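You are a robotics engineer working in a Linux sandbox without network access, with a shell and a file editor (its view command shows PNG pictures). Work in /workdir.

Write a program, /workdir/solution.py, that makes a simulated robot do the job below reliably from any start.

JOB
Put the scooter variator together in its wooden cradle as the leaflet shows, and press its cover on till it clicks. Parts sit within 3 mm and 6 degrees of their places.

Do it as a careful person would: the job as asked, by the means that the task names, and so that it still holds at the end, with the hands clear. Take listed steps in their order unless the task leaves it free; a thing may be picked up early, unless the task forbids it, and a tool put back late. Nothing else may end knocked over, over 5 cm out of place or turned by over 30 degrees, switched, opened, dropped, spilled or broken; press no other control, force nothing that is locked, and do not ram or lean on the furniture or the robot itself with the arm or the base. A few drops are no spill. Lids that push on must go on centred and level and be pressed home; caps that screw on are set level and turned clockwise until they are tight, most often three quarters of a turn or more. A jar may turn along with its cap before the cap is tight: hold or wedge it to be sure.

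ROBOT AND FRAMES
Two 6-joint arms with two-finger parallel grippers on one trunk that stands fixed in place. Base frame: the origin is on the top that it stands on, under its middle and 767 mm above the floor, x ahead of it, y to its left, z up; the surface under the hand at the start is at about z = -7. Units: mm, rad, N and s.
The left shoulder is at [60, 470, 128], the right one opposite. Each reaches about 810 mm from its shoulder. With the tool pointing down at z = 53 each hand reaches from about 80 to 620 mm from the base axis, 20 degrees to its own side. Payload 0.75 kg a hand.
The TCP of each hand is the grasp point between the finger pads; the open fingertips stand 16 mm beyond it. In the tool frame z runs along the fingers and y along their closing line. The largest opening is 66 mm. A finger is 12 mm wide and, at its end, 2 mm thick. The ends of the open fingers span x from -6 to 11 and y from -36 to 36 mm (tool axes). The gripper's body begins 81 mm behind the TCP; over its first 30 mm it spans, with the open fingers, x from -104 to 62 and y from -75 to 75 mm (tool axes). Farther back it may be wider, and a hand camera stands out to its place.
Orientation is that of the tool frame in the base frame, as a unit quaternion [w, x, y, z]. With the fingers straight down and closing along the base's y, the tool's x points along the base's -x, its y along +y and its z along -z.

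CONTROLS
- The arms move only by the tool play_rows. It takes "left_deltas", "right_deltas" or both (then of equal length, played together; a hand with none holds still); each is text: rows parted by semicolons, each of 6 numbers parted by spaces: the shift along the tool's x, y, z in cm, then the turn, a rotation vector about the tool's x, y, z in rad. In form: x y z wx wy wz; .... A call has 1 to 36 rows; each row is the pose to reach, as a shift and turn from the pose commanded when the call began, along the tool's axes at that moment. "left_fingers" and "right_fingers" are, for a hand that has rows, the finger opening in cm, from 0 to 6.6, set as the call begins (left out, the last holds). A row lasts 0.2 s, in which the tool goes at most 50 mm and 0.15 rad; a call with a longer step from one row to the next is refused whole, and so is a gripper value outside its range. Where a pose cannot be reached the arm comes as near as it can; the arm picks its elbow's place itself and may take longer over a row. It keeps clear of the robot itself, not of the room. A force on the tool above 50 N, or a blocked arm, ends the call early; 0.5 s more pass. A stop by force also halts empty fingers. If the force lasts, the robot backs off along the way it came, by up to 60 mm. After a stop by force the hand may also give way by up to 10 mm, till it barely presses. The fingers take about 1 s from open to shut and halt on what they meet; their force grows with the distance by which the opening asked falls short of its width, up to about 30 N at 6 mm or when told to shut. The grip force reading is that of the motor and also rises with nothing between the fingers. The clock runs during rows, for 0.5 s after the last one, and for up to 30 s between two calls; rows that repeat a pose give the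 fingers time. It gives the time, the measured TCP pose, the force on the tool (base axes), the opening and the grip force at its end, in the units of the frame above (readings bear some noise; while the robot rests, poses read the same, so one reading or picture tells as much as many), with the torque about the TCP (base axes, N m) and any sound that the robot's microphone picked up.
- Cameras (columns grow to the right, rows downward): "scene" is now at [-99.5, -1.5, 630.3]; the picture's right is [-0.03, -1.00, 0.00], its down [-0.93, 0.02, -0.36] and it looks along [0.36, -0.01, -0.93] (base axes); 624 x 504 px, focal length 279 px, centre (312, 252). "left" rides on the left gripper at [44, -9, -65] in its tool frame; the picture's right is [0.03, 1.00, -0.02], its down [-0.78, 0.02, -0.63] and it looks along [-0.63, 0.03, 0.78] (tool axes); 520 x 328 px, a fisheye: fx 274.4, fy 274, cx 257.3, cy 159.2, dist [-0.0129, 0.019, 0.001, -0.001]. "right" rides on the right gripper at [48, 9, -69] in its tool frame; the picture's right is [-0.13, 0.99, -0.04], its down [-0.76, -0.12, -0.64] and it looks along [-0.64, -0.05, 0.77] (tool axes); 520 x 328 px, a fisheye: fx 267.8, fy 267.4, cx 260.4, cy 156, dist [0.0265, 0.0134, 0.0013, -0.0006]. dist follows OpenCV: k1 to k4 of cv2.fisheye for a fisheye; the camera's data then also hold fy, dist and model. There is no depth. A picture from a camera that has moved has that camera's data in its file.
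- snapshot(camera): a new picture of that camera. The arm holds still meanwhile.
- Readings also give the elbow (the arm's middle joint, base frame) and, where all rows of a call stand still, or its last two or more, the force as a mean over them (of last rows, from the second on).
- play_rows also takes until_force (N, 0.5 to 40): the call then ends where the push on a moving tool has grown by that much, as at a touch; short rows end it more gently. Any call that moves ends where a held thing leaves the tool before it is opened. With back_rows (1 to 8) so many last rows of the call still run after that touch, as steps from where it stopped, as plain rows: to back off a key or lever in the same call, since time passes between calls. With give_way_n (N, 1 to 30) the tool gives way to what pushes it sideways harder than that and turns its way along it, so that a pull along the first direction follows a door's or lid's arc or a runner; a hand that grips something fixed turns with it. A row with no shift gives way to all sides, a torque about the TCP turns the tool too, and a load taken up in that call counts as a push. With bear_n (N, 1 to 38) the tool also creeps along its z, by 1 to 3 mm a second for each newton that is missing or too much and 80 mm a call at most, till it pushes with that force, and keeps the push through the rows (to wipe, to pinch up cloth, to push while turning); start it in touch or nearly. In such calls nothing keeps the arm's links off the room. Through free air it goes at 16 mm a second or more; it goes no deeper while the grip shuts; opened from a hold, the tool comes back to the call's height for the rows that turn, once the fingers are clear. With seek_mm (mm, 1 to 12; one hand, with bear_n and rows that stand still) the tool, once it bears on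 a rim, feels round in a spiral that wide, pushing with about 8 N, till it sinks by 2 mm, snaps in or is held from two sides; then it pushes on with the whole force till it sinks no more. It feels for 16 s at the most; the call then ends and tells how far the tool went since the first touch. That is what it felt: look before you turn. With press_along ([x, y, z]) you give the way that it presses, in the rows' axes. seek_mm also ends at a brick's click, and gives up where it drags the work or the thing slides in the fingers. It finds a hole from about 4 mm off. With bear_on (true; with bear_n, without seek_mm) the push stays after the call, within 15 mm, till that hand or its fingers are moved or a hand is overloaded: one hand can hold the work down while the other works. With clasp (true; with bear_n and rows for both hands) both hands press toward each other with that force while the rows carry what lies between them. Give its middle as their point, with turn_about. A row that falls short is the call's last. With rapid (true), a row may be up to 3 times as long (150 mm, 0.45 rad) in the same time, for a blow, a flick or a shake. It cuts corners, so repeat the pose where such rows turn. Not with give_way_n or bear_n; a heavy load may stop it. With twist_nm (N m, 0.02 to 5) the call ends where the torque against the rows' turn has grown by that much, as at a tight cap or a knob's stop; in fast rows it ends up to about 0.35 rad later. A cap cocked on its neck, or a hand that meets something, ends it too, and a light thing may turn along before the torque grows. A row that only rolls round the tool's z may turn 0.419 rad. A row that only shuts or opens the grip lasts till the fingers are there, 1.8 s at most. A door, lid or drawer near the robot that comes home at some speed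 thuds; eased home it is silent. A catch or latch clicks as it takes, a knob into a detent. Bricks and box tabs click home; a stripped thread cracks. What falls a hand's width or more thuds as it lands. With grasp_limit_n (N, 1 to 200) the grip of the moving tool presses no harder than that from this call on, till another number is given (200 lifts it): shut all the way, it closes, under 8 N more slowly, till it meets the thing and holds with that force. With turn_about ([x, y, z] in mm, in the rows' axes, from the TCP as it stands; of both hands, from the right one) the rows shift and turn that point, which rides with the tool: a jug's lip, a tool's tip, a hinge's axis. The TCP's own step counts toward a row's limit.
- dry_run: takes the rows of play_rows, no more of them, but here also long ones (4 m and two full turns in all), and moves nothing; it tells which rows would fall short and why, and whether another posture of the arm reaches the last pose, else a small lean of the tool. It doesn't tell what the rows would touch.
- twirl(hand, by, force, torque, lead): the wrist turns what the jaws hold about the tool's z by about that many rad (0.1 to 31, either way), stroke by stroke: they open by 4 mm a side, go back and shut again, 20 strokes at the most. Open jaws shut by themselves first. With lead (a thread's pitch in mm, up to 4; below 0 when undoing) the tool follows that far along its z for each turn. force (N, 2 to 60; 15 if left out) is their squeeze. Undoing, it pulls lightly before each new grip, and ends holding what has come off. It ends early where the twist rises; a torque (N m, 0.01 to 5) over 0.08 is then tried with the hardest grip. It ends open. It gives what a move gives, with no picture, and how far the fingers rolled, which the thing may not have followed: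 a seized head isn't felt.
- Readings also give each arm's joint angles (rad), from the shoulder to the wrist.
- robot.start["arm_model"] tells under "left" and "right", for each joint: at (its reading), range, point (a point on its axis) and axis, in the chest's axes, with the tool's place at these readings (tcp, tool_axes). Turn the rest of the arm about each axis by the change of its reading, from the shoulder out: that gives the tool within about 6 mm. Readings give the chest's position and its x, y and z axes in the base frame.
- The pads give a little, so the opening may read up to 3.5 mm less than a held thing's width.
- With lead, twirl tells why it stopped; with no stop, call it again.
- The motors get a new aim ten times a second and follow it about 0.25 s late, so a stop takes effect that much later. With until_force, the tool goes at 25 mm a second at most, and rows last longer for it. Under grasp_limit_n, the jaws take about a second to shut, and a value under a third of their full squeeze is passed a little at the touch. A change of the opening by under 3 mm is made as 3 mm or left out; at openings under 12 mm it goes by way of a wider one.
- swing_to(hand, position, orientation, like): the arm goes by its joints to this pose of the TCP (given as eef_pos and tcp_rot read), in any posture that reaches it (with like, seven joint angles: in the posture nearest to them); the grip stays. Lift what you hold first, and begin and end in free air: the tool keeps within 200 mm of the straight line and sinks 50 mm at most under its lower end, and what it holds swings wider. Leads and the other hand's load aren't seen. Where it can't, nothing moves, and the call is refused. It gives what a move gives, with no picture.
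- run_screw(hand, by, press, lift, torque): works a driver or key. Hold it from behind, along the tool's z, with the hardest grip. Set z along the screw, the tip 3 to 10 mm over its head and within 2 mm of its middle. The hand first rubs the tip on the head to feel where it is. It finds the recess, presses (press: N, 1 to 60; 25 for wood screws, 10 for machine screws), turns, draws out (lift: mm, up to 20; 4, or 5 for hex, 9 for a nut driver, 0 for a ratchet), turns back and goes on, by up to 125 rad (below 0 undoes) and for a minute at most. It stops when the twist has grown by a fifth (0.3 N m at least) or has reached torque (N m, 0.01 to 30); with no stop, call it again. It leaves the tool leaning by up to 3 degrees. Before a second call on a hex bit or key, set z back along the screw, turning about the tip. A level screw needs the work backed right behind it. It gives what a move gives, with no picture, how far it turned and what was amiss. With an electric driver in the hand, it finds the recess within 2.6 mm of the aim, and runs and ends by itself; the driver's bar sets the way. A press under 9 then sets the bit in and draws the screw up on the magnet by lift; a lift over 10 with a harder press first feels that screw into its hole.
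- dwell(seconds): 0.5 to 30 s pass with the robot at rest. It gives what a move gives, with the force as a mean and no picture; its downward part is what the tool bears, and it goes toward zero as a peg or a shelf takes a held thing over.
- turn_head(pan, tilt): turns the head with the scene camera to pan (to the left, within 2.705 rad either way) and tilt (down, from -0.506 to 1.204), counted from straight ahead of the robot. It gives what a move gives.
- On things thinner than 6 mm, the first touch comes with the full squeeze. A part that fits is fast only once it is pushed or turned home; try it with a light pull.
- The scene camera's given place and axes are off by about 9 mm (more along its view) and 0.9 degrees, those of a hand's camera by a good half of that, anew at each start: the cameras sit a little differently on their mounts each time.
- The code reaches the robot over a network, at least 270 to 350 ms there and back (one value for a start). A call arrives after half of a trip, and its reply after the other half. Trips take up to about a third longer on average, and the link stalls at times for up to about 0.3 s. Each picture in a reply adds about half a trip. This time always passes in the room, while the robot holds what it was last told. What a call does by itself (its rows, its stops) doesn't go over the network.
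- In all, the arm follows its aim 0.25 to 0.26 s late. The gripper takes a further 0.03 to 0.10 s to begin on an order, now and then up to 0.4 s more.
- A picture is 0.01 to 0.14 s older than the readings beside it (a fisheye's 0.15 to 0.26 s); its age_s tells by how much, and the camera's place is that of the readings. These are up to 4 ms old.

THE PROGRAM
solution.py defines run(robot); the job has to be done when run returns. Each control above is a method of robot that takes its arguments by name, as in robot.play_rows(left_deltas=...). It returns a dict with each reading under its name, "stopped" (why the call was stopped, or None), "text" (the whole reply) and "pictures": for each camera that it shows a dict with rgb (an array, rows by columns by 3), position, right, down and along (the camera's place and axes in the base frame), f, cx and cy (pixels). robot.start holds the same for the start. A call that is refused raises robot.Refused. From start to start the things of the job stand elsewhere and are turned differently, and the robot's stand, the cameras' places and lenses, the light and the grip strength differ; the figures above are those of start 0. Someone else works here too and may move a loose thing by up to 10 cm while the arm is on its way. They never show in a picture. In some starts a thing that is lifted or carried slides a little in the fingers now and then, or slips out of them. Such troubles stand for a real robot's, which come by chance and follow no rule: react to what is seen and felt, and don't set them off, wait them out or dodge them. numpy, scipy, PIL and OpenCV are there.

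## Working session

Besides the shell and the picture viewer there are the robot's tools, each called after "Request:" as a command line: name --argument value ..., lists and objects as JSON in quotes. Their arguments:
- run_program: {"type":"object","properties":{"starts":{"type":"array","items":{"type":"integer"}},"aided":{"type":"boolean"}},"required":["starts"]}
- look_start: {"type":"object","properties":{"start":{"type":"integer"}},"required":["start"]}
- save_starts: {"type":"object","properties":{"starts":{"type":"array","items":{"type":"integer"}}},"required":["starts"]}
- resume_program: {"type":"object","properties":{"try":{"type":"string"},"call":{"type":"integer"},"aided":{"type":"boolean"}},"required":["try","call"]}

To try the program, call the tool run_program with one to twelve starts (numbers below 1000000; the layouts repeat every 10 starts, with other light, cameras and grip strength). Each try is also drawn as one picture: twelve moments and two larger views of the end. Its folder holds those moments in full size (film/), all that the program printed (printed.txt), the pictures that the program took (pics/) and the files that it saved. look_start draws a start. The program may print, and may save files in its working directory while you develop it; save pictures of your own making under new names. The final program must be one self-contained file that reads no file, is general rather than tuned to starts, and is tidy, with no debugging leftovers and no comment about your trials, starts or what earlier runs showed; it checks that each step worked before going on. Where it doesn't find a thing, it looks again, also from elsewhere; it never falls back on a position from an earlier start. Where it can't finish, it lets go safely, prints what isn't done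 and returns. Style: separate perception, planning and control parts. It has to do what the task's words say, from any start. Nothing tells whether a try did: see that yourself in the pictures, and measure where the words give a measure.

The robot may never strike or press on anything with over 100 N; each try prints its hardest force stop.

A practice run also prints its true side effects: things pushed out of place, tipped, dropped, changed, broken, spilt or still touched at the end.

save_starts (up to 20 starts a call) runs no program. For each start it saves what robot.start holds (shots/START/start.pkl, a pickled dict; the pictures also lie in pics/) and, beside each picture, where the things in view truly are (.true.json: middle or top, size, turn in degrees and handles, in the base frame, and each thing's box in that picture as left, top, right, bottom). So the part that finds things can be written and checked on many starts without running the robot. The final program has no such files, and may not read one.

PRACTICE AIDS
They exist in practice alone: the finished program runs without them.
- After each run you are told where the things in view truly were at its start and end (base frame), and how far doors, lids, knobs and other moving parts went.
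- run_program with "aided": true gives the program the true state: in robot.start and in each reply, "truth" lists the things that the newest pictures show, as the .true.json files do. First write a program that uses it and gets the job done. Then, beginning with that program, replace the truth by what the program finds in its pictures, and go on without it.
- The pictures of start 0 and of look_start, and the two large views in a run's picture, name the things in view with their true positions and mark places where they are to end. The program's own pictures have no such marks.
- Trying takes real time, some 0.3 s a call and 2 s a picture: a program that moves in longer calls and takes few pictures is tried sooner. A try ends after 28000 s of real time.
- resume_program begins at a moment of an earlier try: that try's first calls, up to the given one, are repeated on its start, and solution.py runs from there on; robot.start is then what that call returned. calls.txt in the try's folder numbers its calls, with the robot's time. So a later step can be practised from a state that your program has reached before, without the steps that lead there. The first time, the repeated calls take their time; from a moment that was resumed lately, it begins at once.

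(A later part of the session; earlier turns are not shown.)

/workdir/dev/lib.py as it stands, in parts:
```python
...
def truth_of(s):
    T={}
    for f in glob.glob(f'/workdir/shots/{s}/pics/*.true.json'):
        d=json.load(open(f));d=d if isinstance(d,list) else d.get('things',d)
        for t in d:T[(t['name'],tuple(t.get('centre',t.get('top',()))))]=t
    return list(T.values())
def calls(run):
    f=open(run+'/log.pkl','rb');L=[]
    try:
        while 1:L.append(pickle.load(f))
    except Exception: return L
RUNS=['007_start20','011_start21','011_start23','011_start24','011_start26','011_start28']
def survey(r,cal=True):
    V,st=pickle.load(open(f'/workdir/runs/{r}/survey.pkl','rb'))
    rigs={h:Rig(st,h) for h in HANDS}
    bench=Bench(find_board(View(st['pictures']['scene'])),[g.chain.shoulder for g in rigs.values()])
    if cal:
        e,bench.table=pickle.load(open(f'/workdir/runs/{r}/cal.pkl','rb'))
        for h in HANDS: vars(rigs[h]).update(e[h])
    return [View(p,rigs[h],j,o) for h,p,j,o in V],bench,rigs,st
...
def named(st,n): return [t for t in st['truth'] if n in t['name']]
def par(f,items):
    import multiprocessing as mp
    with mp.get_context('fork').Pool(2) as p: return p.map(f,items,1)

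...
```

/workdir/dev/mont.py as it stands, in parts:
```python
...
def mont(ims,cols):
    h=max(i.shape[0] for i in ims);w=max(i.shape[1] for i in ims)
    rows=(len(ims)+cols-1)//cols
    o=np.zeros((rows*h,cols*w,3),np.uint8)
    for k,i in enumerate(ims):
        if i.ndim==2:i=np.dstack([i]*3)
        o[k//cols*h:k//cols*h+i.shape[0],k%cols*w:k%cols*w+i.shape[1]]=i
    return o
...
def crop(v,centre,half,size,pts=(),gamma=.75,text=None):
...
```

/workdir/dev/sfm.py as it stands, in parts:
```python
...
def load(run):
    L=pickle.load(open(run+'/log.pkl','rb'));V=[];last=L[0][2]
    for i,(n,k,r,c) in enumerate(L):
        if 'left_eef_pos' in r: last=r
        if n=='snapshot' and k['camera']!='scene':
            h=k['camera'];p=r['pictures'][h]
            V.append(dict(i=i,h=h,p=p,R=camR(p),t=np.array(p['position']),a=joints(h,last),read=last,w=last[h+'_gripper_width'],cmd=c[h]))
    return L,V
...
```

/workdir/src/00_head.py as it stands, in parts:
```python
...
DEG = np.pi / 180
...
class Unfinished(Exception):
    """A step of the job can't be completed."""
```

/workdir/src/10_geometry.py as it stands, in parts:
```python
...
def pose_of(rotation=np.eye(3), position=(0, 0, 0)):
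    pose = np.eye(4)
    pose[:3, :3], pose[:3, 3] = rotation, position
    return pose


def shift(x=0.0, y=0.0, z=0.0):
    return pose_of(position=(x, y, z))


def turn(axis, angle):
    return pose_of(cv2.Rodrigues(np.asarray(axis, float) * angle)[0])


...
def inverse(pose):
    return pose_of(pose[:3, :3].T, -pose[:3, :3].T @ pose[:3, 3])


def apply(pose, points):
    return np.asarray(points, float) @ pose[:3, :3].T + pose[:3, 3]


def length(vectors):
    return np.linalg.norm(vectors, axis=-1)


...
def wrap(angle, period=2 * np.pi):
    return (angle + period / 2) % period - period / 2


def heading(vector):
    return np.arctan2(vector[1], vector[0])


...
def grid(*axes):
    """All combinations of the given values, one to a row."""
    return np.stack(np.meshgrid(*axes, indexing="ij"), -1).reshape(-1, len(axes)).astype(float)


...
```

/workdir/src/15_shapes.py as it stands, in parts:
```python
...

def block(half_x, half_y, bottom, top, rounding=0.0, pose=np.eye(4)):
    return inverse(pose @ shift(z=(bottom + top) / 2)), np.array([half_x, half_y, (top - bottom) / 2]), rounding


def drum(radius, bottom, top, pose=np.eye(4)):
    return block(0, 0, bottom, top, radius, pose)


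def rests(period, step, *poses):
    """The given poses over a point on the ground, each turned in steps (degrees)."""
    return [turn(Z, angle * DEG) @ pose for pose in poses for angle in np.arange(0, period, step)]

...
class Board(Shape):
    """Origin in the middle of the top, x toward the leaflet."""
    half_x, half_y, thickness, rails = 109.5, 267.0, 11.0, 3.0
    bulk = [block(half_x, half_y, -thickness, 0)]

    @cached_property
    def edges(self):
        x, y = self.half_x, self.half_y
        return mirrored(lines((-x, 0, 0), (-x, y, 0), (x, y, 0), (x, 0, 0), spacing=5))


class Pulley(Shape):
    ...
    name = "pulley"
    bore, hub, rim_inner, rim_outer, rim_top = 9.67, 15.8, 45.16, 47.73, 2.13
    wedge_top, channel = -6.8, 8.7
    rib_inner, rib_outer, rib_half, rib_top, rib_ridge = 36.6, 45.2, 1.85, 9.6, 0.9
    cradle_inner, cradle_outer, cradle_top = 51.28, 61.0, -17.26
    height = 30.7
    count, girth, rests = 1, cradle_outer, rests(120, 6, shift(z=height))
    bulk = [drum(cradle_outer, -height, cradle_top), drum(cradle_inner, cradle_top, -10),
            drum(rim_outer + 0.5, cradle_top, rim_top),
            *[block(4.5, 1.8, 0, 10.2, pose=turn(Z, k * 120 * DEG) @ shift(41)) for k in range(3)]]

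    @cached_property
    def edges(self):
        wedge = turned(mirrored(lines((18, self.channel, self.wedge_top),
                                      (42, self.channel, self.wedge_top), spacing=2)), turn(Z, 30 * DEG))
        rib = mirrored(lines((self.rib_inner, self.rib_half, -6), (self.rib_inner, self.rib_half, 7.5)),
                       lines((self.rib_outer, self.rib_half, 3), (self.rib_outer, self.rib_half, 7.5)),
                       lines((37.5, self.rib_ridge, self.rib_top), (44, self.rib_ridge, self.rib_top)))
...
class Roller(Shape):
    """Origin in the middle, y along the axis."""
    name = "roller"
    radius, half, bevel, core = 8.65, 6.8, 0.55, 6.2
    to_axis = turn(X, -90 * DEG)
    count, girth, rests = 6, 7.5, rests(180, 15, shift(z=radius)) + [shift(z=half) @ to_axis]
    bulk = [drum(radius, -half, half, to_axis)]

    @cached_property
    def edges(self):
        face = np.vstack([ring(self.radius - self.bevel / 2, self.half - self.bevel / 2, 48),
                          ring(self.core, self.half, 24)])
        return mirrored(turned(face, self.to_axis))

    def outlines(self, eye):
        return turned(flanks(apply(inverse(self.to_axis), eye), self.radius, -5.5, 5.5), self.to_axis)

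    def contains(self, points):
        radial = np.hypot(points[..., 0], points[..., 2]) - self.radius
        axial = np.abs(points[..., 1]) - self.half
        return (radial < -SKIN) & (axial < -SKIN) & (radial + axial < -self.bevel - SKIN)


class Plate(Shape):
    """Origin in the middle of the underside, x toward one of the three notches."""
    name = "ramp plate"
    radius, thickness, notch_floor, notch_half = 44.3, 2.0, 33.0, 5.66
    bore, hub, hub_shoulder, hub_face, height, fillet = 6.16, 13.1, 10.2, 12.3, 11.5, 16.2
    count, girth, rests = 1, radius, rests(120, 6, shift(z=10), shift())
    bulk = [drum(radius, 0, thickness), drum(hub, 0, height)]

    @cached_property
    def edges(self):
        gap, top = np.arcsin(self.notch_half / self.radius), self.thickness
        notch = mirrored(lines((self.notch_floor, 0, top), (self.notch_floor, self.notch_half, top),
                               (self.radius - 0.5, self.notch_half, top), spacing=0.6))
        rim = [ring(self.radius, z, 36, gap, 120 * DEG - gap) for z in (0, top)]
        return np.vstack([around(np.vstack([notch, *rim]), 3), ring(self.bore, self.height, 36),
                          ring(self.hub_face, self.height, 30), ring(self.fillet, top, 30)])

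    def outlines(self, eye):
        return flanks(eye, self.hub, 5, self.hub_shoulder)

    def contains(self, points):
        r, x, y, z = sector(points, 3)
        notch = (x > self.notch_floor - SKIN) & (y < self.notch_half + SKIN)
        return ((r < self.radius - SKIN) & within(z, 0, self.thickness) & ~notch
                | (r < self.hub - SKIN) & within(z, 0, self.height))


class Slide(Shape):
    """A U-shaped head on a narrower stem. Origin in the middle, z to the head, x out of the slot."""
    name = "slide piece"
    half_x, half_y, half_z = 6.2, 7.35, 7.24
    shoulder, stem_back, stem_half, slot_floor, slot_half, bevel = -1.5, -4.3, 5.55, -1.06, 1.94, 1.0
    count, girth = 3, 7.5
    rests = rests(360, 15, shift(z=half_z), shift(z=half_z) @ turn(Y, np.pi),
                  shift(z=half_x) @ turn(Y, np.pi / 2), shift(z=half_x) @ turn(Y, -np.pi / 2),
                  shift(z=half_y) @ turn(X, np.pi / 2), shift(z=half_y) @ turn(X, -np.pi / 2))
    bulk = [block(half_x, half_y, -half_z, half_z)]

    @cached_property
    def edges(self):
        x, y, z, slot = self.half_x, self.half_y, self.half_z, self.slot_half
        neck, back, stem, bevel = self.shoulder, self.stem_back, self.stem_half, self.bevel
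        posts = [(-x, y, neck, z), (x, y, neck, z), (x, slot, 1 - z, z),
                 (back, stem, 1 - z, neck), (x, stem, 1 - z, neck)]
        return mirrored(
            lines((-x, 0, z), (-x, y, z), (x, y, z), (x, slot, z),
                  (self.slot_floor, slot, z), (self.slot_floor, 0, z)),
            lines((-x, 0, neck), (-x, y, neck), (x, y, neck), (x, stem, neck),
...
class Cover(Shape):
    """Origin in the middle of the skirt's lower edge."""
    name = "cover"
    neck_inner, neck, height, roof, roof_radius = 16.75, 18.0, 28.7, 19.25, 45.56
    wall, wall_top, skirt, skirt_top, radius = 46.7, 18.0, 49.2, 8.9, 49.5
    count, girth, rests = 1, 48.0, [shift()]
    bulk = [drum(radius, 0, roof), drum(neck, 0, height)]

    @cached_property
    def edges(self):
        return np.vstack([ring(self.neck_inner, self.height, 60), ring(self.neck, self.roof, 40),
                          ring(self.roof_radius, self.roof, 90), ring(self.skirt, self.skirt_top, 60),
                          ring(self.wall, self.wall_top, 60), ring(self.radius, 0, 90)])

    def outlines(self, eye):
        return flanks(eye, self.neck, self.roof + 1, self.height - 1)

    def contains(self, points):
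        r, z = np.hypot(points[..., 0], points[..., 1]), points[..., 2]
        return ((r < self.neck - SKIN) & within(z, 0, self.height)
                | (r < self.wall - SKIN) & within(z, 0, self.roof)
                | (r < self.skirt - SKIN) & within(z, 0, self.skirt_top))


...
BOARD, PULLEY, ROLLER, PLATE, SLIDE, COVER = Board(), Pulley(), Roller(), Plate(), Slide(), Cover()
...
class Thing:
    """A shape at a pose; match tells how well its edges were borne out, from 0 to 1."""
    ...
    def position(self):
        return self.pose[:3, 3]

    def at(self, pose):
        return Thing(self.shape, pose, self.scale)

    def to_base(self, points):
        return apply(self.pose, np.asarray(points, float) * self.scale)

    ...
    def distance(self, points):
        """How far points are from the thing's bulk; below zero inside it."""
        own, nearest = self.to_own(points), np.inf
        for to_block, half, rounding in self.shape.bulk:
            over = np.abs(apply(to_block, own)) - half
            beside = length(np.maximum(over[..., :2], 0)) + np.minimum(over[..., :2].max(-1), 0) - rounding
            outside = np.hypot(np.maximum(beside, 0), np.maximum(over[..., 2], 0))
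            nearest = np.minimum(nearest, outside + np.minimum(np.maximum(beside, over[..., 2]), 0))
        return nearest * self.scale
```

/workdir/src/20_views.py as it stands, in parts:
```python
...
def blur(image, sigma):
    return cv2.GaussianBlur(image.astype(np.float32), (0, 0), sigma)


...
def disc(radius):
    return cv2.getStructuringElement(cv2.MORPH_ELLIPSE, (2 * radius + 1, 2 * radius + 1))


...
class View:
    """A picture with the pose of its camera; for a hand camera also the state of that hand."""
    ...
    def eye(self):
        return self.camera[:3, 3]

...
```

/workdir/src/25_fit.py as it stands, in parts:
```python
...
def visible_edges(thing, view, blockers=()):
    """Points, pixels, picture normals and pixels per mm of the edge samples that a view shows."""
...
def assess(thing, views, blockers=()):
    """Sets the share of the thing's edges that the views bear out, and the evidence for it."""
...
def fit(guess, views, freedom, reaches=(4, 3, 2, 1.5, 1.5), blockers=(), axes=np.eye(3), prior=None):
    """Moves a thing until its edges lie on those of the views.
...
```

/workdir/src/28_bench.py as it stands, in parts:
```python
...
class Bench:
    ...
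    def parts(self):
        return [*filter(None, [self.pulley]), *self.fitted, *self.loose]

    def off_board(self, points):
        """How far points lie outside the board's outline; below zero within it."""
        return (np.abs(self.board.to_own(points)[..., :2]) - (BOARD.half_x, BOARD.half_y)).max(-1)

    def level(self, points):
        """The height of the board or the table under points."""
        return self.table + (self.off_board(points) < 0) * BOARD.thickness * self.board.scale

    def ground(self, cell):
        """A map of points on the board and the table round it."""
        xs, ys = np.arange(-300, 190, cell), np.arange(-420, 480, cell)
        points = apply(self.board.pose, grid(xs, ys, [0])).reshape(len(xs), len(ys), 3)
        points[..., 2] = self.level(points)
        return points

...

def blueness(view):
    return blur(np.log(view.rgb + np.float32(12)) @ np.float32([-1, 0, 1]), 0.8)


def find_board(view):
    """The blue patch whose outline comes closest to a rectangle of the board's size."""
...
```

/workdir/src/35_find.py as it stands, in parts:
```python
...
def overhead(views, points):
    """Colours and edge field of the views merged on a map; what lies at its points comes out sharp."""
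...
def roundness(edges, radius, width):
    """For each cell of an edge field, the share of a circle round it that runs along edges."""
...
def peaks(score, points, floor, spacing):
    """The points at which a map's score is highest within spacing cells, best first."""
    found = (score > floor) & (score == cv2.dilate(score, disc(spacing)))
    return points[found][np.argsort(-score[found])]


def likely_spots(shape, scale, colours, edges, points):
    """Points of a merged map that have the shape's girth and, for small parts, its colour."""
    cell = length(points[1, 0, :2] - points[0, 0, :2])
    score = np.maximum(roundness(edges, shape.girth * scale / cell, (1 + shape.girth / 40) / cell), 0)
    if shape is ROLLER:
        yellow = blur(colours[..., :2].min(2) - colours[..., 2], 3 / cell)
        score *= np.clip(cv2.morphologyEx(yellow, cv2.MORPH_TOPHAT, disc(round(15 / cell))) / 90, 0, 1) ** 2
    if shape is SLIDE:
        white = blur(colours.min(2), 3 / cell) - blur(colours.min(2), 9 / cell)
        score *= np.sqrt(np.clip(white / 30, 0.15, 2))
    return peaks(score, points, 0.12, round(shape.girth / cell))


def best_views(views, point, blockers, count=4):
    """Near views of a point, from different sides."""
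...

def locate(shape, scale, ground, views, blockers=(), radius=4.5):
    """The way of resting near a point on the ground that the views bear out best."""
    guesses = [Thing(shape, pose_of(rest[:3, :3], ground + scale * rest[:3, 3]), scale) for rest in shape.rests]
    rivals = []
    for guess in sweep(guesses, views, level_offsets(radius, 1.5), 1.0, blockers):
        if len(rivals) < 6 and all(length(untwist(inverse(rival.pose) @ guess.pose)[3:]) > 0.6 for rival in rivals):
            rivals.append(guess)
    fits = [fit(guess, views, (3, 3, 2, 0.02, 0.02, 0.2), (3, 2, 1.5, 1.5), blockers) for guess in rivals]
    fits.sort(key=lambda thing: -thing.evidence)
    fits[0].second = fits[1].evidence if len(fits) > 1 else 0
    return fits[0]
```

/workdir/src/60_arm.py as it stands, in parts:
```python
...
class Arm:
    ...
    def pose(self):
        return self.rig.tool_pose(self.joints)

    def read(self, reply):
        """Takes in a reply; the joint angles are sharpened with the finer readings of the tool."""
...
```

```bash
cd /workdir; export OMP_NUM_THREADS=1 OPENBLAS_NUM_THREADS=1; python - <<'E'
s=open('src/15_shapes.py').read()
s=s.replace('''def block(half_x, half_y, bottom, top, rounding=0.0, pose=np.eye(4)):
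    return inverse(pose @ shift(z=(bottom + top) / 2)), np.array([half_x, half_y, (top - bottom) / 2]), rounding


def drum(radius, bottom, top, pose=np.eye(4)):
    return block(0, 0, bottom, top, radius, pose)


def rests(period, step, *poses):
    """The given poses over a point on the ground, each turned in steps (degrees)."""
''','''def block(half_x, half_y, bottom, top, pose=np.eye(4), rounding=0.0, bore=-np.inf):
    half = np.array([half_x, half_y, (top - bottom) / 2])
    return inverse(pose @ shift(z=(bottom + top) / 2)), half, rounding, bore


def drum(radius, bottom, top, pose=np.eye(4), bore=-np.inf):
    return block(0, 0, bottom, top, pose, radius, bore)


def spun(period, step, *poses):
    """The given poses, each turned about z in steps (degrees)."""
''')
s=s.replace("rests(","spun(")
s=s.replace('''        for to_block, half, rounding in self.shape.bulk:''','''        for to_block, half, rounding, bore in self.shape.bulk:''')
s=s.replace('''0) - rounding
''','''0) - rounding
            beside = np.maximum(beside, bore - length(over[..., :2]))
''')
s=s.replace('''    half_x, half_y, thickness, rails = 109.5, 267.0, 11.0, 3.0
    bulk = [block(half_x, half_y, -thickness, 0)]
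''','''    half_x, half_y, thickness = 109.5, 267.0, 11.0
    bulk = [block(half_x, half_y, -thickness, 0),
            *[block(2.2, 68, 0, 3, shift(x, 162)) for x in (8, -9.7, -48.6, -67)]]
''')
s=s.replace('''drum(rim_outer + 0.5, cradle_top, rim_top),
''','''drum(rim_inner, -20, wedge_top), drum(hub, -20, 0),
            drum(rim_outer + 0.5, cradle_top, rim_top, bore=rim_inner),
''')
s=s.replace('''    bulk = [drum(radius, -half, half, to_axis)]
''','''    bulk = [drum(radius, -half, half, to_axis)]
    seats = spun(360, 60, turn(Z, 30 * DEG) @ shift(25, 0, -9))
    twins = spun(360, 180, *[turn(Y, angle * DEG) for angle in range(-70, 71, 10)])
    grips = [(Y, 2 * half), *[(pose[:3, :3] @ X, 2 * radius) for pose in twins[::4]]]
''')
s=s.replace('''drum(hub, 0, height)]
''','''drum(hub, 0, height)]
    seats, twins = [shift()], spun(360, 120, shift())
    grips = [(pose[:3, 0], 26.2) for pose in spun(180, 15, shift())]
''')
s=s.replace('''    bulk = [block(half_x, half_y, -half_z, half_z)]
''','''    bulk = [block(half_x, half_y, -half_z, half_z)]
    seats, twins = spun(360, 120, shift(37.4, 0, 3.5)), [shift()]
    grips = [(Y, 2 * half_y), (X, 2 * half_x), (Z, 2 * half_z)]
''')
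s=s.replace('''drum(neck, 0, height)]
''','''drum(neck, 0, height)]
    seats, twins = [shift(z=-5)], spun(360, 15, shift())
    grips = [(pose[:3, 0], 36.0) for pose in spun(180, 15, shift())]
''')
s=s.replace("(pose[:3, :3] @ X, 2 * radius)","(pose[:3, 0], 17.3)")
open('src/15_shapes.py','w').write(s)

s=open('src/28_bench.py').read()
s=s.replace('''    def ground(self, cell):
        """A map of points on the board and the table round it."""
        xs, ys = np.arange(-300, 190, cell), np.arange(-420, 480, cell)
''','''    def ground(self, cell, middle=None, reach=130):
        """A map of points on the board and the table: all round the board, or round a point."""
        xs, ys = np.arange(-300, 190, cell), np.arange(-420, 480, cell)
        if middle is not None:
            xs, ys = apply(inverse(self.board.pose), middle)[:2, None] + np.arange(-reach, reach, cell)
''')
s=s.replace('''        return self.table + (self.off_board(points) < 0) * BOARD.thickness * self.board.scale''','''        return np.where(self.off_board(points) < 0, self.board.position[2], self.table)''')
s=s.replace('''    def off_board(''','''    def others(self, part):
        """The parts near enough to hide the given one."""
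        return [other for other in self.parts if other is not part and other.distance(part.position) < 70]

    def off_board(''')
open('src/28_bench.py','w').write(s)
E
cat >> src/35_find.py <<'E'
FOUND = 0.36        # the least match that counts as seeing a part
MAP_HEIGHT = 13.5   # all parts have their widest outline at about this height


def find_pulley(bench, views):
    """Finds the pulley, and with it the size of the parts and the exact place of the board."""
    points = bench.ground(1.25, bench.board.position) + MAP_HEIGHT * Z
    for spot in likely_spots(PULLEY, 1.0, *overhead(views, points), points)[:3]:
        seeing = best_views(views, spot, (), 10)
        pulley = locate(PULLEY, 1.0, spot - MAP_HEIGHT * Z, seeing[:4])
        fits = [fit(pulley.at(shift(z=rise) @ pulley.pose @ turn(Z, angle)), seeing, (3, 3, 3, 0.005, 0.005, 0.05, 0.04))
                for rise, angle in grid((-2, 0, 2), (0, 60 * DEG))]
        pulley = max(fits, key=lambda thing: thing.match)
        if pulley.match > FOUND:
            centre = pulley.position - PULLEY.height * pulley.scale * Z
            board = Thing(BOARD, pose_of(bench.board.pose[:3, :3], centre), pulley.scale)
            boards = [assess(board.at(board.pose @ turn(Z, angle)), views) for angle in np.arange(-4, 4, 0.2) * DEG]
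            bench.pulley = pulley
            bench.board = fit(max(boards, key=lambda thing: thing.match), views, (1, 1, 0.3, 0, 0, 0.01), (3, 2, 1.5))
            return
    raise Unfinished("the pulley was not found")


def take_stock(bench, views, middle=None):
    """Strikes out the loose parts that have gone, and adds those that have turned up."""
    points = bench.ground(1.25, middle) + MAP_HEIGHT * Z
    merged, scale = overhead(views, points), bench.pulley.scale
    for part in list(bench.loose):
        seeing = best_views(views, part.position, bench.others(part))
        if len(seeing) > 1 and (middle is None or length((part.position - middle)[:2]) < 70):
            if fit(part, seeing, (1, 1, 1, 0.01, 0.01, 0.05), (3, 2, 1.5), bench.others(part)).match < FOUND:
                bench.loose.remove(part)
    for shape in (COVER, PLATE, ROLLER, SLIDE):
        missing = shape.count - sum(part.shape is shape for part in bench.parts)
        tries = missing + 4 if missing > 0 else int(shape.count > 1)
        for spot in likely_spots(shape, scale, *merged, points):
            near = [part for part in bench.parts if part.distance(spot) < 70]
            if tries and bench.distance(spot[None])[0] > 2 and (seeing := best_views(views, spot, near)):
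                tries -= 1
                part = locate(shape, scale, spot - MAP_HEIGHT * Z, seeing, near)
                LOG('   cand',shape.name,spot,len(seeing),round(part.match,2))
                if part.match > FOUND + 0.15 * (len(seeing) < 2):
                    bench.loose.append(part)
                    missing -= 1
                    tries *= missing != 0


E
cat >> dev/lib.py <<'E'
def LOG(*a): pass
def align(things,st):
    """rigid transform own frame -> truth frame from the things"""
    A=[];B=[]
    for t in things:
        c=t.to_base((0,0,{PULLEY:-9.5,COVER:14.35,PLATE:5.75}.get(t.shape,0)));TT=np.array([x['centre'] for x in named(st,t.shape.name)])
        if len(TT) and length(c-TT).min()<9: A.append(c);B.append(TT[length(c-TT).argmin()])
    A=np.array(A);B=np.array(B);R=Rotation.align_vectors(B-B.mean(0),A-A.mean(0))[0].as_matrix()
    T=pose_of(R,B.mean(0)-R@A.mean(0));return T,apply(T,A)-B
E
cat > dev/det.py <<'E'
from lib import *
def face(t): k=np.abs(t.pose[2,:3]).argmax();return '+-'[int(t.pose[2,k]<0)]+'xyz'[k]
def f(r):
    views,bench,rigs,st=survey(r);t0=time.time()
    find_pulley(bench,views);t1=time.time();take_stock(bench,views);t2=time.time()
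    T,E=align(bench.parts,st);b=named(st,'board')[0]
    out='%s t%.0f+%.0f n%d sc %.3f/%.3f m%.2f byaw %.1f bz %.1f m%.2f maxerr %s'%(r[-2:],t1-t0,t2-t1,len(bench.parts),bench.pulley.scale,b['size'][0]/534,bench.pulley.match,heading((T@bench.board.pose)[:,0])/DEG-b['yaw']-90,bench.board.position[2]-bench.table,bench.board.match,np.abs(E).max(0).round(1))
    out+=' '+' '.join('%s %.2f'%(face(t),t.match) for t in bench.loose if t.shape is SLIDE)
    pickle.dump([(t.shape.name,t.pose,t.scale) for t in bench.parts],open(f'runs/{r}/found.pkl','wb'))
    ims=[]
    if os.path.exists(f'runs/{r}/close.pkl'):
        out+=' | close'
        for n,p,V in pickle.load(open(f'runs/{r}/close.pkl','rb')):
            if n!='slide piece':continue
            V=[View(p,rigs[h],j,o) for h,p,j,o in V];t=min(bench.loose,key=lambda t:length(t.position-p))
            q=t.position.copy();q[2]=bench.level(q);u=locate(SLIDE,t.scale,q,V,bench.others(t))
            out+=' %s %.2f(%.0f/%.0f) %.1f'%(face(u),u.match,u.evidence,u.second,length(u.position-t.position))
            if face(u)!='+z' or u.match<.6: ims+=[crop(v,u.position,14,150,[visible_edges(u,v)[1][::2]],1.6,r[-2:]+face(u)) for v in V]
    return out,ims
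R=par(f,RUNS);print('\n'.join(o for o,i in R));cv2.imwrite('view/a.png',mont(sum((i for o,i in R),[]),9))
E
python dev/det.py
```

```text
20 t3+8 n12 sc 1.000/1.000 m0.68 byaw 0.1 bz 9.8 m0.84 maxerr [0.6 0.3 0.9] +z 0.70 +x 0.53 +y 0.38
21 t3+9 n12 sc 0.995/0.994 m0.70 byaw -0.2 bz 9.8 m0.85 maxerr [0.4 0.6 0.7] +z 0.76 +z 0.73 +x 0.56
23 t3+6 n12 sc 1.018/1.047 m0.50 byaw -0.9 bz 11.6 m0.46 maxerr [0.5 2.8 2.7] -x 0.49 +z 0.72 -x 0.55
24 t3+6 n12 sc 1.021/1.021 m0.75 byaw 0.2 bz 10.2 m0.83 maxerr [0.7 0.5 0.3] +z 0.76 +z 0.76 -y 0.61
26 t3+8 n12 sc 1.016/1.017 m0.74 byaw -0.0 bz 10.3 m0.82 maxerr [0.5 0.4 0.6] +z 0.63 +z 0.66 +z 0.74
28 t3+7 n12 sc 1.011/1.009 m0.69 byaw -0.4 bz 10.0 m0.81 maxerr [0.5 1.1 0.6] +z 0.73 +z 0.52 +z 0.70
31 t3+10 n11 sc 0.995/0.994 m0.71 byaw -0.1 bz 9.5 m0.79 maxerr [0.3 0.4 0.5] +z 0.73 +z 0.71 | close +z 0.71(400/132) 0.4 +z 0.72(411/163) 0.4 +z 0.19(-37/-37) 8.4
32 t3+7 n12 sc 1.005/1.007 m0.73 byaw 0.3 bz 10.2 m0.87 maxerr [0.5 1.1 0.9] +z 0.75 +z 0.80 +z 0.69 | close +z 0.80(484/246) 0.2 +z 0.77(454/181) 0.5 +z 0.68(364/123) 0.4
33 t3+6 n12 sc 1.021/1.047 m0.57 byaw -0.7 bz 12.5 m0.44 maxerr [0.8 1.7 1.7] -x 0.53 +z 0.65 -x 0.48 | close -x 0.63(336/243) 0.6 +z 0.70(393/167) 0.5 -x 0.62(321/189) 0.7
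34 t3+7 n12 sc 1.021/1.021 m0.74 byaw 0.1 bz 10.1 m0.83 maxerr [0.4 0.6 0.5] +z 0.63 +z 0.71 -y 0.46 | close -x 0.42(117/17) 1.1 +z 0.68(348/152) 0.4 +z 0.65(339/121) 0.1
35 t3+6 n12 sc 1.027/1.028 m0.70 byaw 0.3 bz 10.5 m0.86 maxerr [0.6 0.5 0.7] +z 0.76 +z 0.75 +z 0.78 | close +z 0.81(480/239) 1.0 +z 0.77(427/195) 0.6 +z 0.78(432/201) 0.4
36 t3+8 n12 sc 1.012/1.017 m0.71 byaw 0.0 bz 10.8 m0.80 maxerr [0.4 0.6 0.8] +z 0.61 +z 0.67 +z 0.78 | close +z 0.79(486/305) 0.5 +z 0.76(470/181) 0.5 +z 0.82(542/192) 1.7
38 t3+7 n12 sc 1.012/1.009 m0.69 byaw -0.4 bz 9.7 m0.81 maxerr [0.6 0.8 1.1] +z 0.79 +z 0.63 +z 0.67 | close +z 0.79(445/229) 0.7 +z 0.72(390/119) 0.4 +z 0.78(475/190) 0.2
39 t3+7 n12 sc 1.029/1.028 m0.71 byaw -0.0 bz 9.9 m0.82 maxerr [0.5 0.6 0.6] +z 0.77 +z 0.70 +z 0.61 | close +z 0.77(420/207) 0.7 +z 0.61(283/160) 0.1 +z 0.73(384/151) 0.5
50 t3+5 n12 sc 0.998/1.000 m0.74 byaw 0.0 bz 10.0 m0.85 maxerr [0.6 0.7 0.9] -x 0.52 +z 0.73 +x 0.53 | close +x 0.66(375/101) 0.4 +z 0.77(440/168) 0.1 -x 0.64(326/224) 0.5
53 t3+7 n12 sc 1.017/1.047 m0.41 byaw -0.9 bz 11.6 m0.38 maxerr [0.7 3.5 2.8] -x 0.52 +z 0.71 -z 0.50 | close -z 0.58(334/90) 1.0 +z 0.75(416/202) 0.8 -x 0.71(371/128) 0.5
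60 t3+6 n12 sc 0.999/1.000 m0.71 byaw 0.0 bz 9.8 m0.83 maxerr [0.7 0.5 0.7] +y 0.50 +z 0.69 -x 0.53 | close +y 0.59(336/150) 0.5 +z 0.78(490/193) 0.5 -x 0.62(335/101) 0.4
```

View /workdir/view/a.png

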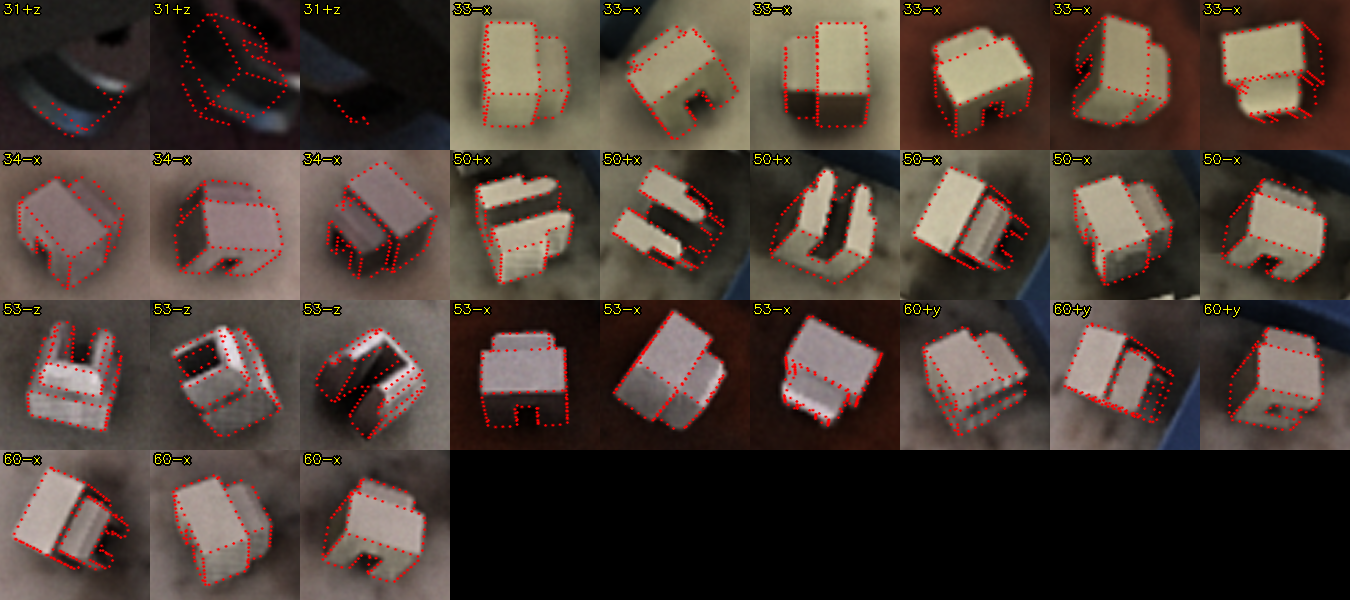

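```bash
cd /workdir; export OMP_NUM_THREADS=1 OPENBLAS_NUM_THREADS=1; python - <<'E'
s=open('src/35_find.py').read()
s=s.replace('''        fits = [fit(pulley.at(shift(z=rise) @ pulley.pose @ turn(Z, angle)), seeing, (3, 3, 3, 0.005, 0.005, 0.05, 0.04))
                for rise, angle in grid((-2, 0, 2), (0, 60 * DEG))]
''','''        fits = [fit(Thing(PULLEY, pulley.pose @ turn(Z, angle), scale), seeing, (3, 3, 3, 0.005, 0.005, 0.05, 0.04))
                for scale, angle in grid(np.arange(0.92, 1.11, 0.02), (0, 60 * DEG))]
''')
open('src/35_find.py','w').write(s)
E
sed -i 's/109.5, 267.0, 11.0/109.5, 267.0, 10.0/' src/15_shapes.py
cat > dev/t.py <<'E'
from lib import *
import lib
lib.LOG=print
ims=[]
for r,p in (('012_start31',(155,-26)),('007_start20',None)):
    views,bench,rigs,st=survey(r);find_pulley(bench,views);take_stock(bench,views)
    if p is None: p=bench.loose[-1].position[:2]
    p=np.r_[p,bench.table];V=best_views(views,p+7*Z,bench.parts[:3],6);t=locate(SLIDE,1,p,V[:4]);print(t.match,t.position)
    ims+=[crop(v,t.position,25,200,[visible_edges(t,v)[1][::4]],1.6,'%.0f'%length(v.eye-p)) for v in V]
    g=bench.ground(1.25,p,50)+13.5*Z;c,e=overhead(views,g)
    ims+=[cv2.resize(x,(200,200)) for x in(np.clip((c/24)**2-16,0,255).astype(np.uint8)[::-1,::-1,::-1],(np.clip(length(e),0,1)*255).astype(np.uint8)[::-1,::-1])]
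cv2.imwrite('view/a.png',mont(ims,8))
E
python dev/t.py
```

```text
   cand cover [ 333.53 -135.57   22.99] 4 0.85
   cand ramp plate [238.79 -75.74  22.99] 4 0.74
   cand roller [222.18 128.68  22.99] 4 0.78
   cand roller [160.91 271.5   22.99] 4 0.81
   cand roller [211.61 223.09  22.99] 4 0.79
   cand roller [279.33 135.08  22.99] 4 0.77
   cand roller [197.01 184.98  22.99] 4 0.78
   cand roller [247.63 238.44  22.99] 4 0.73
   cand slide piece [275.01 184.91  22.99] 4 0.73
   cand slide piece [161.3  144.5   22.99] 4 0.71
   cand slide piece [ 190.6  -386.78   13.48] 2 0.12
   cand slide piece [ 185.5  -397.42   13.48] 2 0.12
   cand slide piece [ 294.47 -303.46   13.48] 4 0.25
   cand slide piece [158.13 -29.43  13.48] 4 0.24
   cand slide piece [ 299.46 -325.54   13.48] 4 0.19
0.46891718553968625 [153.32 -24.83   5.7 ]
   cand cover [ 332.5  -180.79   16.8 ] 4 0.86
   cand ramp plate [ 248.52 -103.42   16.8 ] 4 0.81
   cand roller [284.16 228.64  16.8 ] 4 0.85
   cand roller [300.45 137.17  16.8 ] 4 0.74
   cand roller [243.37 169.17  16.8 ] 4 0.77
   cand roller [244.23 234.17  16.8 ] 4 0.82
   cand roller [372.28 274.98  16.8 ] 4 0.85
   cand roller [242.97 139.18  16.8 ] 4 0.78
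   cand slide piece [325.96 175.58  16.8 ] 4 0.7
   cand slide piece [162.04  68.99   7.17] 4 0.53
   cand slide piece [ 473.79 -367.67    7.17] 1 0.26
   cand slide piece [ 284.22 -333.91    7.17] 4 0.12
   cand slide piece [ 477.77 -350.22    7.17] 2 0.19
   cand slide piece [ 161.72 -333.54    7.17] 4 0.2
   cand slide piece [243.17 154.17  16.8 ] 4 0.38
0.384410965243763 [243.91 152.93   0.84]
```

View /workdir/view/a.png

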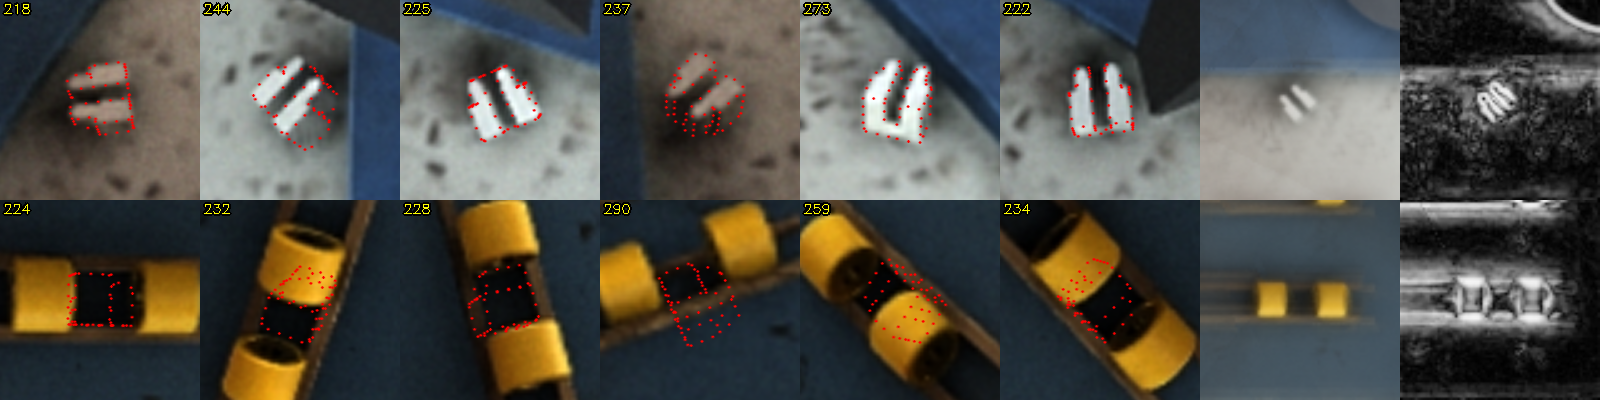

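```bash
cd /workdir; export OMP_NUM_THREADS=1 OPENBLAS_NUM_THREADS=1; cat > dev/t.py <<'E'
from lib import *
def f(r):
    views,bench,rigs,st=survey(r);find_pulley(bench,views);take_stock(bench,views)
    T={}
    for n,k,x in calls('runs/'+r):
        for t in x.get('truth') or []:
            if 'slide' in t['name']: T[tuple(t['centre'])]=t
    A,E=align([p for p in bench.parts if p.shape is not SLIDE],st)
    S=apply(inverse(A),list(T));bench.loose=[p for p in bench.loose if p.shape is not SLIDE]
    g=bench.ground(1.25)+13.5*Z;c,e=overhead(views,g)
    free=bench.distance(g.reshape(-1,3)).reshape(g.shape[:2])>2
    return r,g.astype('f'),c.astype('f2'),e.astype('f2'),free,S,bench.pulley.scale
pickle.dump(par(f,RUNS),open('/tmp/maps.pkl','wb'))
E
python dev/t.py; cat > dev/t2.py <<'E'
from lib import *
M=pickle.load(open('/tmp/maps.pkl','rb'));cell=1.25
print([round(m[-1],3) for m in M])
def scores(c,e):
    w=c.min(2);ro=np.maximum(roundness(e,6,1),0);dens=blur(length(e),4/cell);iso=dens-length(blur(e,4/cell))
    dog=np.maximum(blur(w,3/cell)-blur(w,9/cell),0)
    th=blur(cv2.morphologyEx(blur(w,1),cv2.MORPH_TOPHAT,disc(8)),3/cell)
    med=blur(np.maximum(w-cv2.medianBlur(np.uint8(w/2),23)*2.,0),3.5/cell)
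    return dict(old=ro*np.sqrt(dog/30),dens_th=dens*np.sqrt(th/30),iso_th=iso*np.sqrt(th/30),dens_med=dens*np.sqrt(med/30),iso_med=iso*np.sqrt(med/30),mix=(dens+iso)*np.sqrt(np.minimum(med,th)/30))
R={}
for r,g,c,e,free,S,_ in M:
    for k,sc in scores(c.astype('f'),e.astype('f')).items():
        P=peaks(sc,np.dstack([g,sc,free]),0,6);P=P[P[:,4]>0];d=length(P[:,None,:2]-S[:,:2])
        R.setdefault(k,[]).append((d.argmin(0).max()+1-len(S),P[d.argmin(0),3].min(),P[d.min(1)>12,3].max(),d.min(0).max()))
for k,v in R.items(): v=np.array(v);print(k,v[:,0].astype(int),'min true',np.sort(v[:,1])[:4],'max false',np.sort(v[:,2])[-4:],'off',v[:,3].max().round(1))
E
python dev/t2.py
```

```text
multiprocessing.pool.RemoteTraceback: 
"""
Traceback (most recent call last):
  File "/workdir/dev/t.py", line 5, in f
    for n,k,x in calls('runs/'+r):
                 ~~~~~^^^^^^^^^^^
  File "/workdir/dev/lib.py", line 14, in calls
    f=open(run+'/log.pkl','rb');L=[]
FileNotFoundError: [Errno 2] No such file or directory: 'runs/007_start20/log.pkl'
"""

The above exception was the direct cause of the following exception:

Traceback (most recent call last):
  File "/workdir/dev/t.py", line 13, in <module>
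    pickle.dump(par(f,RUNS),open('/tmp/maps.pkl','wb'))
                ~~~^^^^^^^^
  File "/workdir/dev/lib.py", line 31, in par
    with mp.get_context('fork').Pool(2) as p: return p.map(f,items,1)
                                                     ~~~~~^^^^^^^^^^^
FileNotFoundError: [Errno 2] No such file or directory: 'runs/007_start20/log.pkl'
Traceback (most recent call last):
  File "/workdir/dev/t2.py", line 2, in <module>
    M=pickle.load(open('/tmp/maps.pkl','rb'));cell=1.25
                  ~~~~^^^^^^^^^^^^^^^^^^^^^^
FileNotFoundError: [Errno 2] No such file or directory: '/tmp/maps.pkl'
```

```bash
cd /workdir; export OMP_NUM_THREADS=1 OPENBLAS_NUM_THREADS=1; sed -i "s#calls('runs/'+r)#calls('runs/'+r.replace('007_','010_'))#" dev/t.py; python dev/t.py 2>&1 | tail -3; python dev/t2.py 2>&1 | tail
```

```text
[np.float64(1.001), np.float64(0.997), np.float64(1.051), np.float64(1.021), np.float64(1.016), np.float64(1.011), np.float64(0.995), np.float64(1.005), np.float64(1.053), np.float64(1.021), np.float64(1.027), np.float64(1.027), np.float64(1.011), np.float64(1.03), np.float64(0.998), np.float64(1.072), np.float64(0.999)]
old [8 2 0 0 0 0 7 0 1 3 0 0 0 0 0 3 0] min true [0.11 0.12 0.21 0.21] max false [0.32 0.32 0.34 0.36] off 9.8
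dens_th [ 3  0 13  0  0  0  0  1 32 19  0  0  0  1  6  4  6] min true [0.37 0.4  0.52 0.54] max false [0.89 0.89 0.9  0.9 ] off 5.7
iso_th [4 6 1 0 0 0 1 0 5 4 0 0 0 0 2 1 3] min true [0.23 0.26 0.29 0.31] max false [0.56 0.57 0.62 0.7 ] off 9.0
dens_med [ 4  0  8  0  0  0  1  0 25 17  0  0  0  0  2  3  5] min true [0.34 0.36 0.49 0.5 ] max false [0.77 0.78 0.8  0.87] off 5.7
iso_med [6 1 1 0 0 0 1 0 3 5 0 0 0 0 0 1 2] min true [0.21 0.25 0.27 0.29] max false [0.54 0.56 0.59 0.65] off 9.4
mix [2 0 2 0 0 0 0 0 5 3 0 0 0 0 0 1 1] min true [0.62 0.68 0.83 0.85] max false [1.13 1.14 1.14 1.43] off 6.3
```

```bash
cd /workdir; export OMP_NUM_THREADS=1 OPENBLAS_NUM_THREADS=1; python - <<'E'
s=open('src/28_bench.py').read()
s=s[:s.index('def blueness')]
open('src/28_bench.py','w').write(s)
s=open('src/35_find.py').read()
s=s.replace('''        white = blur(colours.min(2), 3 / cell) - blur(colours.min(2), 9 / cell)
        score *= np.sqrt(np.clip(white / 30, 0.15, 2))
''','''        white = blur(colours.min(2), 0.8)
        lighter = np.minimum(white - 2.0 * cv2.medianBlur(np.uint8(white / 2), round(14 / cell) * 2 + 1),
                             cv2.morphologyEx(white, cv2.MORPH_TOPHAT, disc(round(10 / cell))))
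        angular = blur(length(edges), 4 / cell) - length(blur(edges, 4 / cell)) / 2
        score = angular * np.sqrt(blur(np.maximum(lighter, 0), 3.5 / cell) / 100)
''')
i=s.index('def find_pulley');j=s.index('def take_stock')
s=s[:i]+'''def find_board(views, height):
    """The blue patch whose outline comes closest to a rectangle of the board's size."""
    cell, best = 2.0, None
    plane = grid(np.arange(-100, 700, cell), np.arange(-600, 600, cell), [height]).reshape(-1, int(1200 / cell), 3)
    blueness = blur(np.log1p(overhead(views, plane)[0]) @ np.float32([-2, 0, 2]), 1.0)
    for threshold in np.arange(-0.2, 1.0, 0.04):
        mask = cv2.morphologyEx(np.uint8(blueness > threshold), cv2.MORPH_OPEN, disc(1))
        for outline in cv2.findContours(mask, cv2.RETR_EXTERNAL, cv2.CHAIN_APPROX_SIMPLE)[0]:
            if cv2.contourArea(outline) * cell ** 2 < BOARD.half_x * BOARD.half_y:
                continue
            corners = cv2.boxPoints(cv2.minAreaRect(outline))[:, ::-1] * cell + plane[0, 0, :2]
            short, long = sorted(np.diff(corners[:3], axis=0), key=length)
            scales = np.array([length(short) / BOARD.half_x, length(long) / BOARD.half_y]) / 2
            filled = cv2.contourArea(cv2.convexHull(outline)) * cell ** 2 / length(short) / length(long)
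            match = 1 - np.abs(np.log(scales)).sum() - 3 * (1 - filled)
            if match > (best.match if best else 0.65):
                pose = shift(*corners.mean(0), height) @ turn(Z, wrap(heading(short), np.pi))
                best = Thing(BOARD, pose, scales[1], match)
    return best


def measure_board(bench, views):
    """Finds the exact place of the board, and from its size that of the parts."""
    rough = find_board(views, bench.table + BOARD.thickness) or bench.board
    fits = [fit(Thing(BOARD, rough.pose, rough.scale + more), views, (5, 5, 1, 0, 0, 0.02, 0.03), (8, 6, 4, 3, 2, 1.5))
            for more in (0, 0.015, 0.03)]
    bench.board = max(fits, key=lambda board: board.match)
    if bench.board.match < FOUND:
        raise Unfinished("the parts board was not found")


def find_pulley(bench, views):
    points = bench.ground(1.25, bench.board.position) + MAP_HEIGHT * Z
    for spot in likely_spots(PULLEY, bench.board.scale, *overhead(views, points), points)[:3]:
        seeing = best_views(views, spot, (), 10)
        pulley = locate(PULLEY, bench.board.scale, spot - MAP_HEIGHT * Z, seeing[:5])
        if pulley.match > FOUND:
            return fit(pulley, seeing, (2, 2, 2, 0.005, 0.005, 0.05, 0.003))
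    raise Unfinished("the pulley was not found")


'''+s[j:]
s=s.replace("tries = missing + 4 if","tries = missing + 8 if").replace("blockers=(), radius=4.5","blockers=(), radius=6.5")
open('src/35_find.py','w').write(s)
for f in ('dev/lib.py',):
    s=open(f).read().replace("find_board(View(st['pictures']['scene']))","find_board([View(st['pictures']['scene'])],5)");open(f,'w').write(s)
s=open('dev/det.py').read().replace("find_pulley(bench,views);","measure_board(bench,views);bench.pulley=find_pulley(bench,views);").replace("if os.path.exists","if 0 and os.path.exists").replace(";cv2.imwrite('view/a.png',mont(sum((i for o,i in R),[]),9))","")
open('dev/det.py','w').write(s)
E
python dev/det.py; cat > dev/t.py <<'E'
from lib import *
for s in range(20):
    st=pickle.load(open(f'shots/{s}/start.pkl','rb'));T=[t for t in truth_of(s) if 'board' in t['name']] or [dict(centre=[287,97],yaw=-85)]
    b=find_board([View(st['pictures']['scene'])],5);t=T[0]
    print(s,(b.position[:2]-t['centre'][:2]).round(),round(heading(b.pose[:,0])/DEG-t['yaw']-90,1),round(b.match,2),round(b.scale,2),end=' | ')
E
python dev/t.py
```

```text
20 t3+7 n12 sc 1.000/1.000 m0.68 byaw 0.1 bz 10.0 m0.84 maxerr [0.6 0.4 0.9] +z 0.70 -z 0.47 +x 0.53
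21 t3+9 n12 sc 0.994/0.994 m0.70 byaw -0.2 bz 10.1 m0.85 maxerr [0.4 0.6 0.7] +z 0.76 +z 0.73 +x 0.56
23 t3+7 n12 sc 1.048/1.047 m0.72 byaw -0.3 bz 10.8 m0.81 maxerr [0.6 0.8 0.4] +z 0.71 -x 0.52 -x 0.55
24 t3+7 n12 sc 1.021/1.021 m0.75 byaw 0.2 bz 10.5 m0.84 maxerr [0.7 0.5 0.4] +z 0.76 +z 0.76 -y 0.61
26 t3+10 n12 sc 1.016/1.017 m0.74 byaw -0.0 bz 10.5 m0.82 maxerr [0.5 0.3 0.6] +z 0.70 +z 0.74 +z 0.66
28 t3+8 n12 sc 1.011/1.009 m0.69 byaw -0.4 bz 10.4 m0.82 maxerr [0.5 1.1 0.6] +z 0.73 +z 0.52 +z 0.70
31 t3+9 n12 sc 0.995/0.994 m0.71 byaw -0.2 bz 9.9 m0.80 maxerr [0.3 0.5 0.6] +z 0.74 +z 0.71 +x 0.47
32 t3+8 n12 sc 1.005/1.007 m0.72 byaw 0.3 bz 10.2 m0.87 maxerr [0.5 1.1 0.9] +z 0.75 +z 0.80 +z 0.69
33 t3+9 n12 sc 1.047/1.047 m0.72 byaw -0.3 bz 10.7 m0.82 maxerr [0.6 0.7 0.6] -x 0.53 +z 0.65 -x 0.46
34 t3+9 n12 sc 1.021/1.021 m0.74 byaw 0.1 bz 10.1 m0.83 maxerr [0.4 0.6 0.5] +z 0.71 +z 0.63 -y 0.46
35 t3+7 n12 sc 1.027/1.028 m0.72 byaw 0.3 bz 10.3 m0.86 maxerr [0.5 0.5 0.8] +z 0.76 +z 0.75 +z 0.78
36 t3+10 n12 sc 1.016/1.017 m0.73 byaw 0.0 bz 10.7 m0.81 maxerr [0.4 0.6 0.7] +z 0.61 +z 0.76 +z 0.67
38 t3+8 n12 sc 1.012/1.009 m0.69 byaw -0.4 bz 10.2 m0.82 maxerr [0.6 0.8 1.1] +z 0.79 +z 0.62 +z 0.67
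39 t3+8 n12 sc 1.030/1.028 m0.72 byaw -0.0 bz 10.4 m0.83 maxerr [0.5 0.6 0.6] +z 0.77 +z 0.72 +z 0.59
50 t3+6 n12 sc 0.998/1.000 m0.74 byaw 0.0 bz 10.1 m0.85 maxerr [0.6 0.7 0.9] +z 0.73 -x 0.53 +x 0.52
53 t3+7 n12 sc 1.045/1.047 m0.75 byaw -0.2 bz 10.9 m0.77 maxerr [0.5 0.7 0.6] +z 0.73 -x 0.52 -z 0.53
60 t3+8 n12 sc 0.999/1.000 m0.71 byaw 0.0 bz 10.0 m0.84 maxerr [0.7 0.5 0.6] +z 0.73 +y 0.50 -x 0.52
0 [13.  6.] -0.1 0.93 0.99 | 1 [ 12. -16.] -1.1 0.91 1.01 | 2 [-11.  -5.] 0.8 0.94 1.0 | 3 [-3.  3.] 0.5 0.88 1.03 | 4 [21.  1.] -0.2 0.92 1.02 | 5 [10. -5.] -0.5 0.84 1.06 | 6 [-2. -1.] -0.8 0.96 1.0 | 7 [  0. -19.] -0.7 0.92 1.01 | 8 [-14.  -0.] -0.7 0.89 1.0 | 9 [ 13. -10.] 0.5 0.85 1.04 | 10 [-9. 12.] -0.7 0.97 1.0 | 11 [11.  2.] -0.1 0.95 0.98 | 12 [5. 9.] 0.0 0.93 1.01 | 13 [ 5. -2.] 1.4 0.82 1.07 | 14 [-5. -7.] 0.8 0.92 1.01 | 15 [-5. 10.] 0.3 0.91 1.02 | 16 [-4. -5.] 0.0 0.95 1.01 | 17 [5. 2.] -0.4 0.93 1.0 | 18 [6. 0.] -0.0 0.86 1.01 | 19 [ 2. 13.] 0.9 0.89 1.03 | 
```

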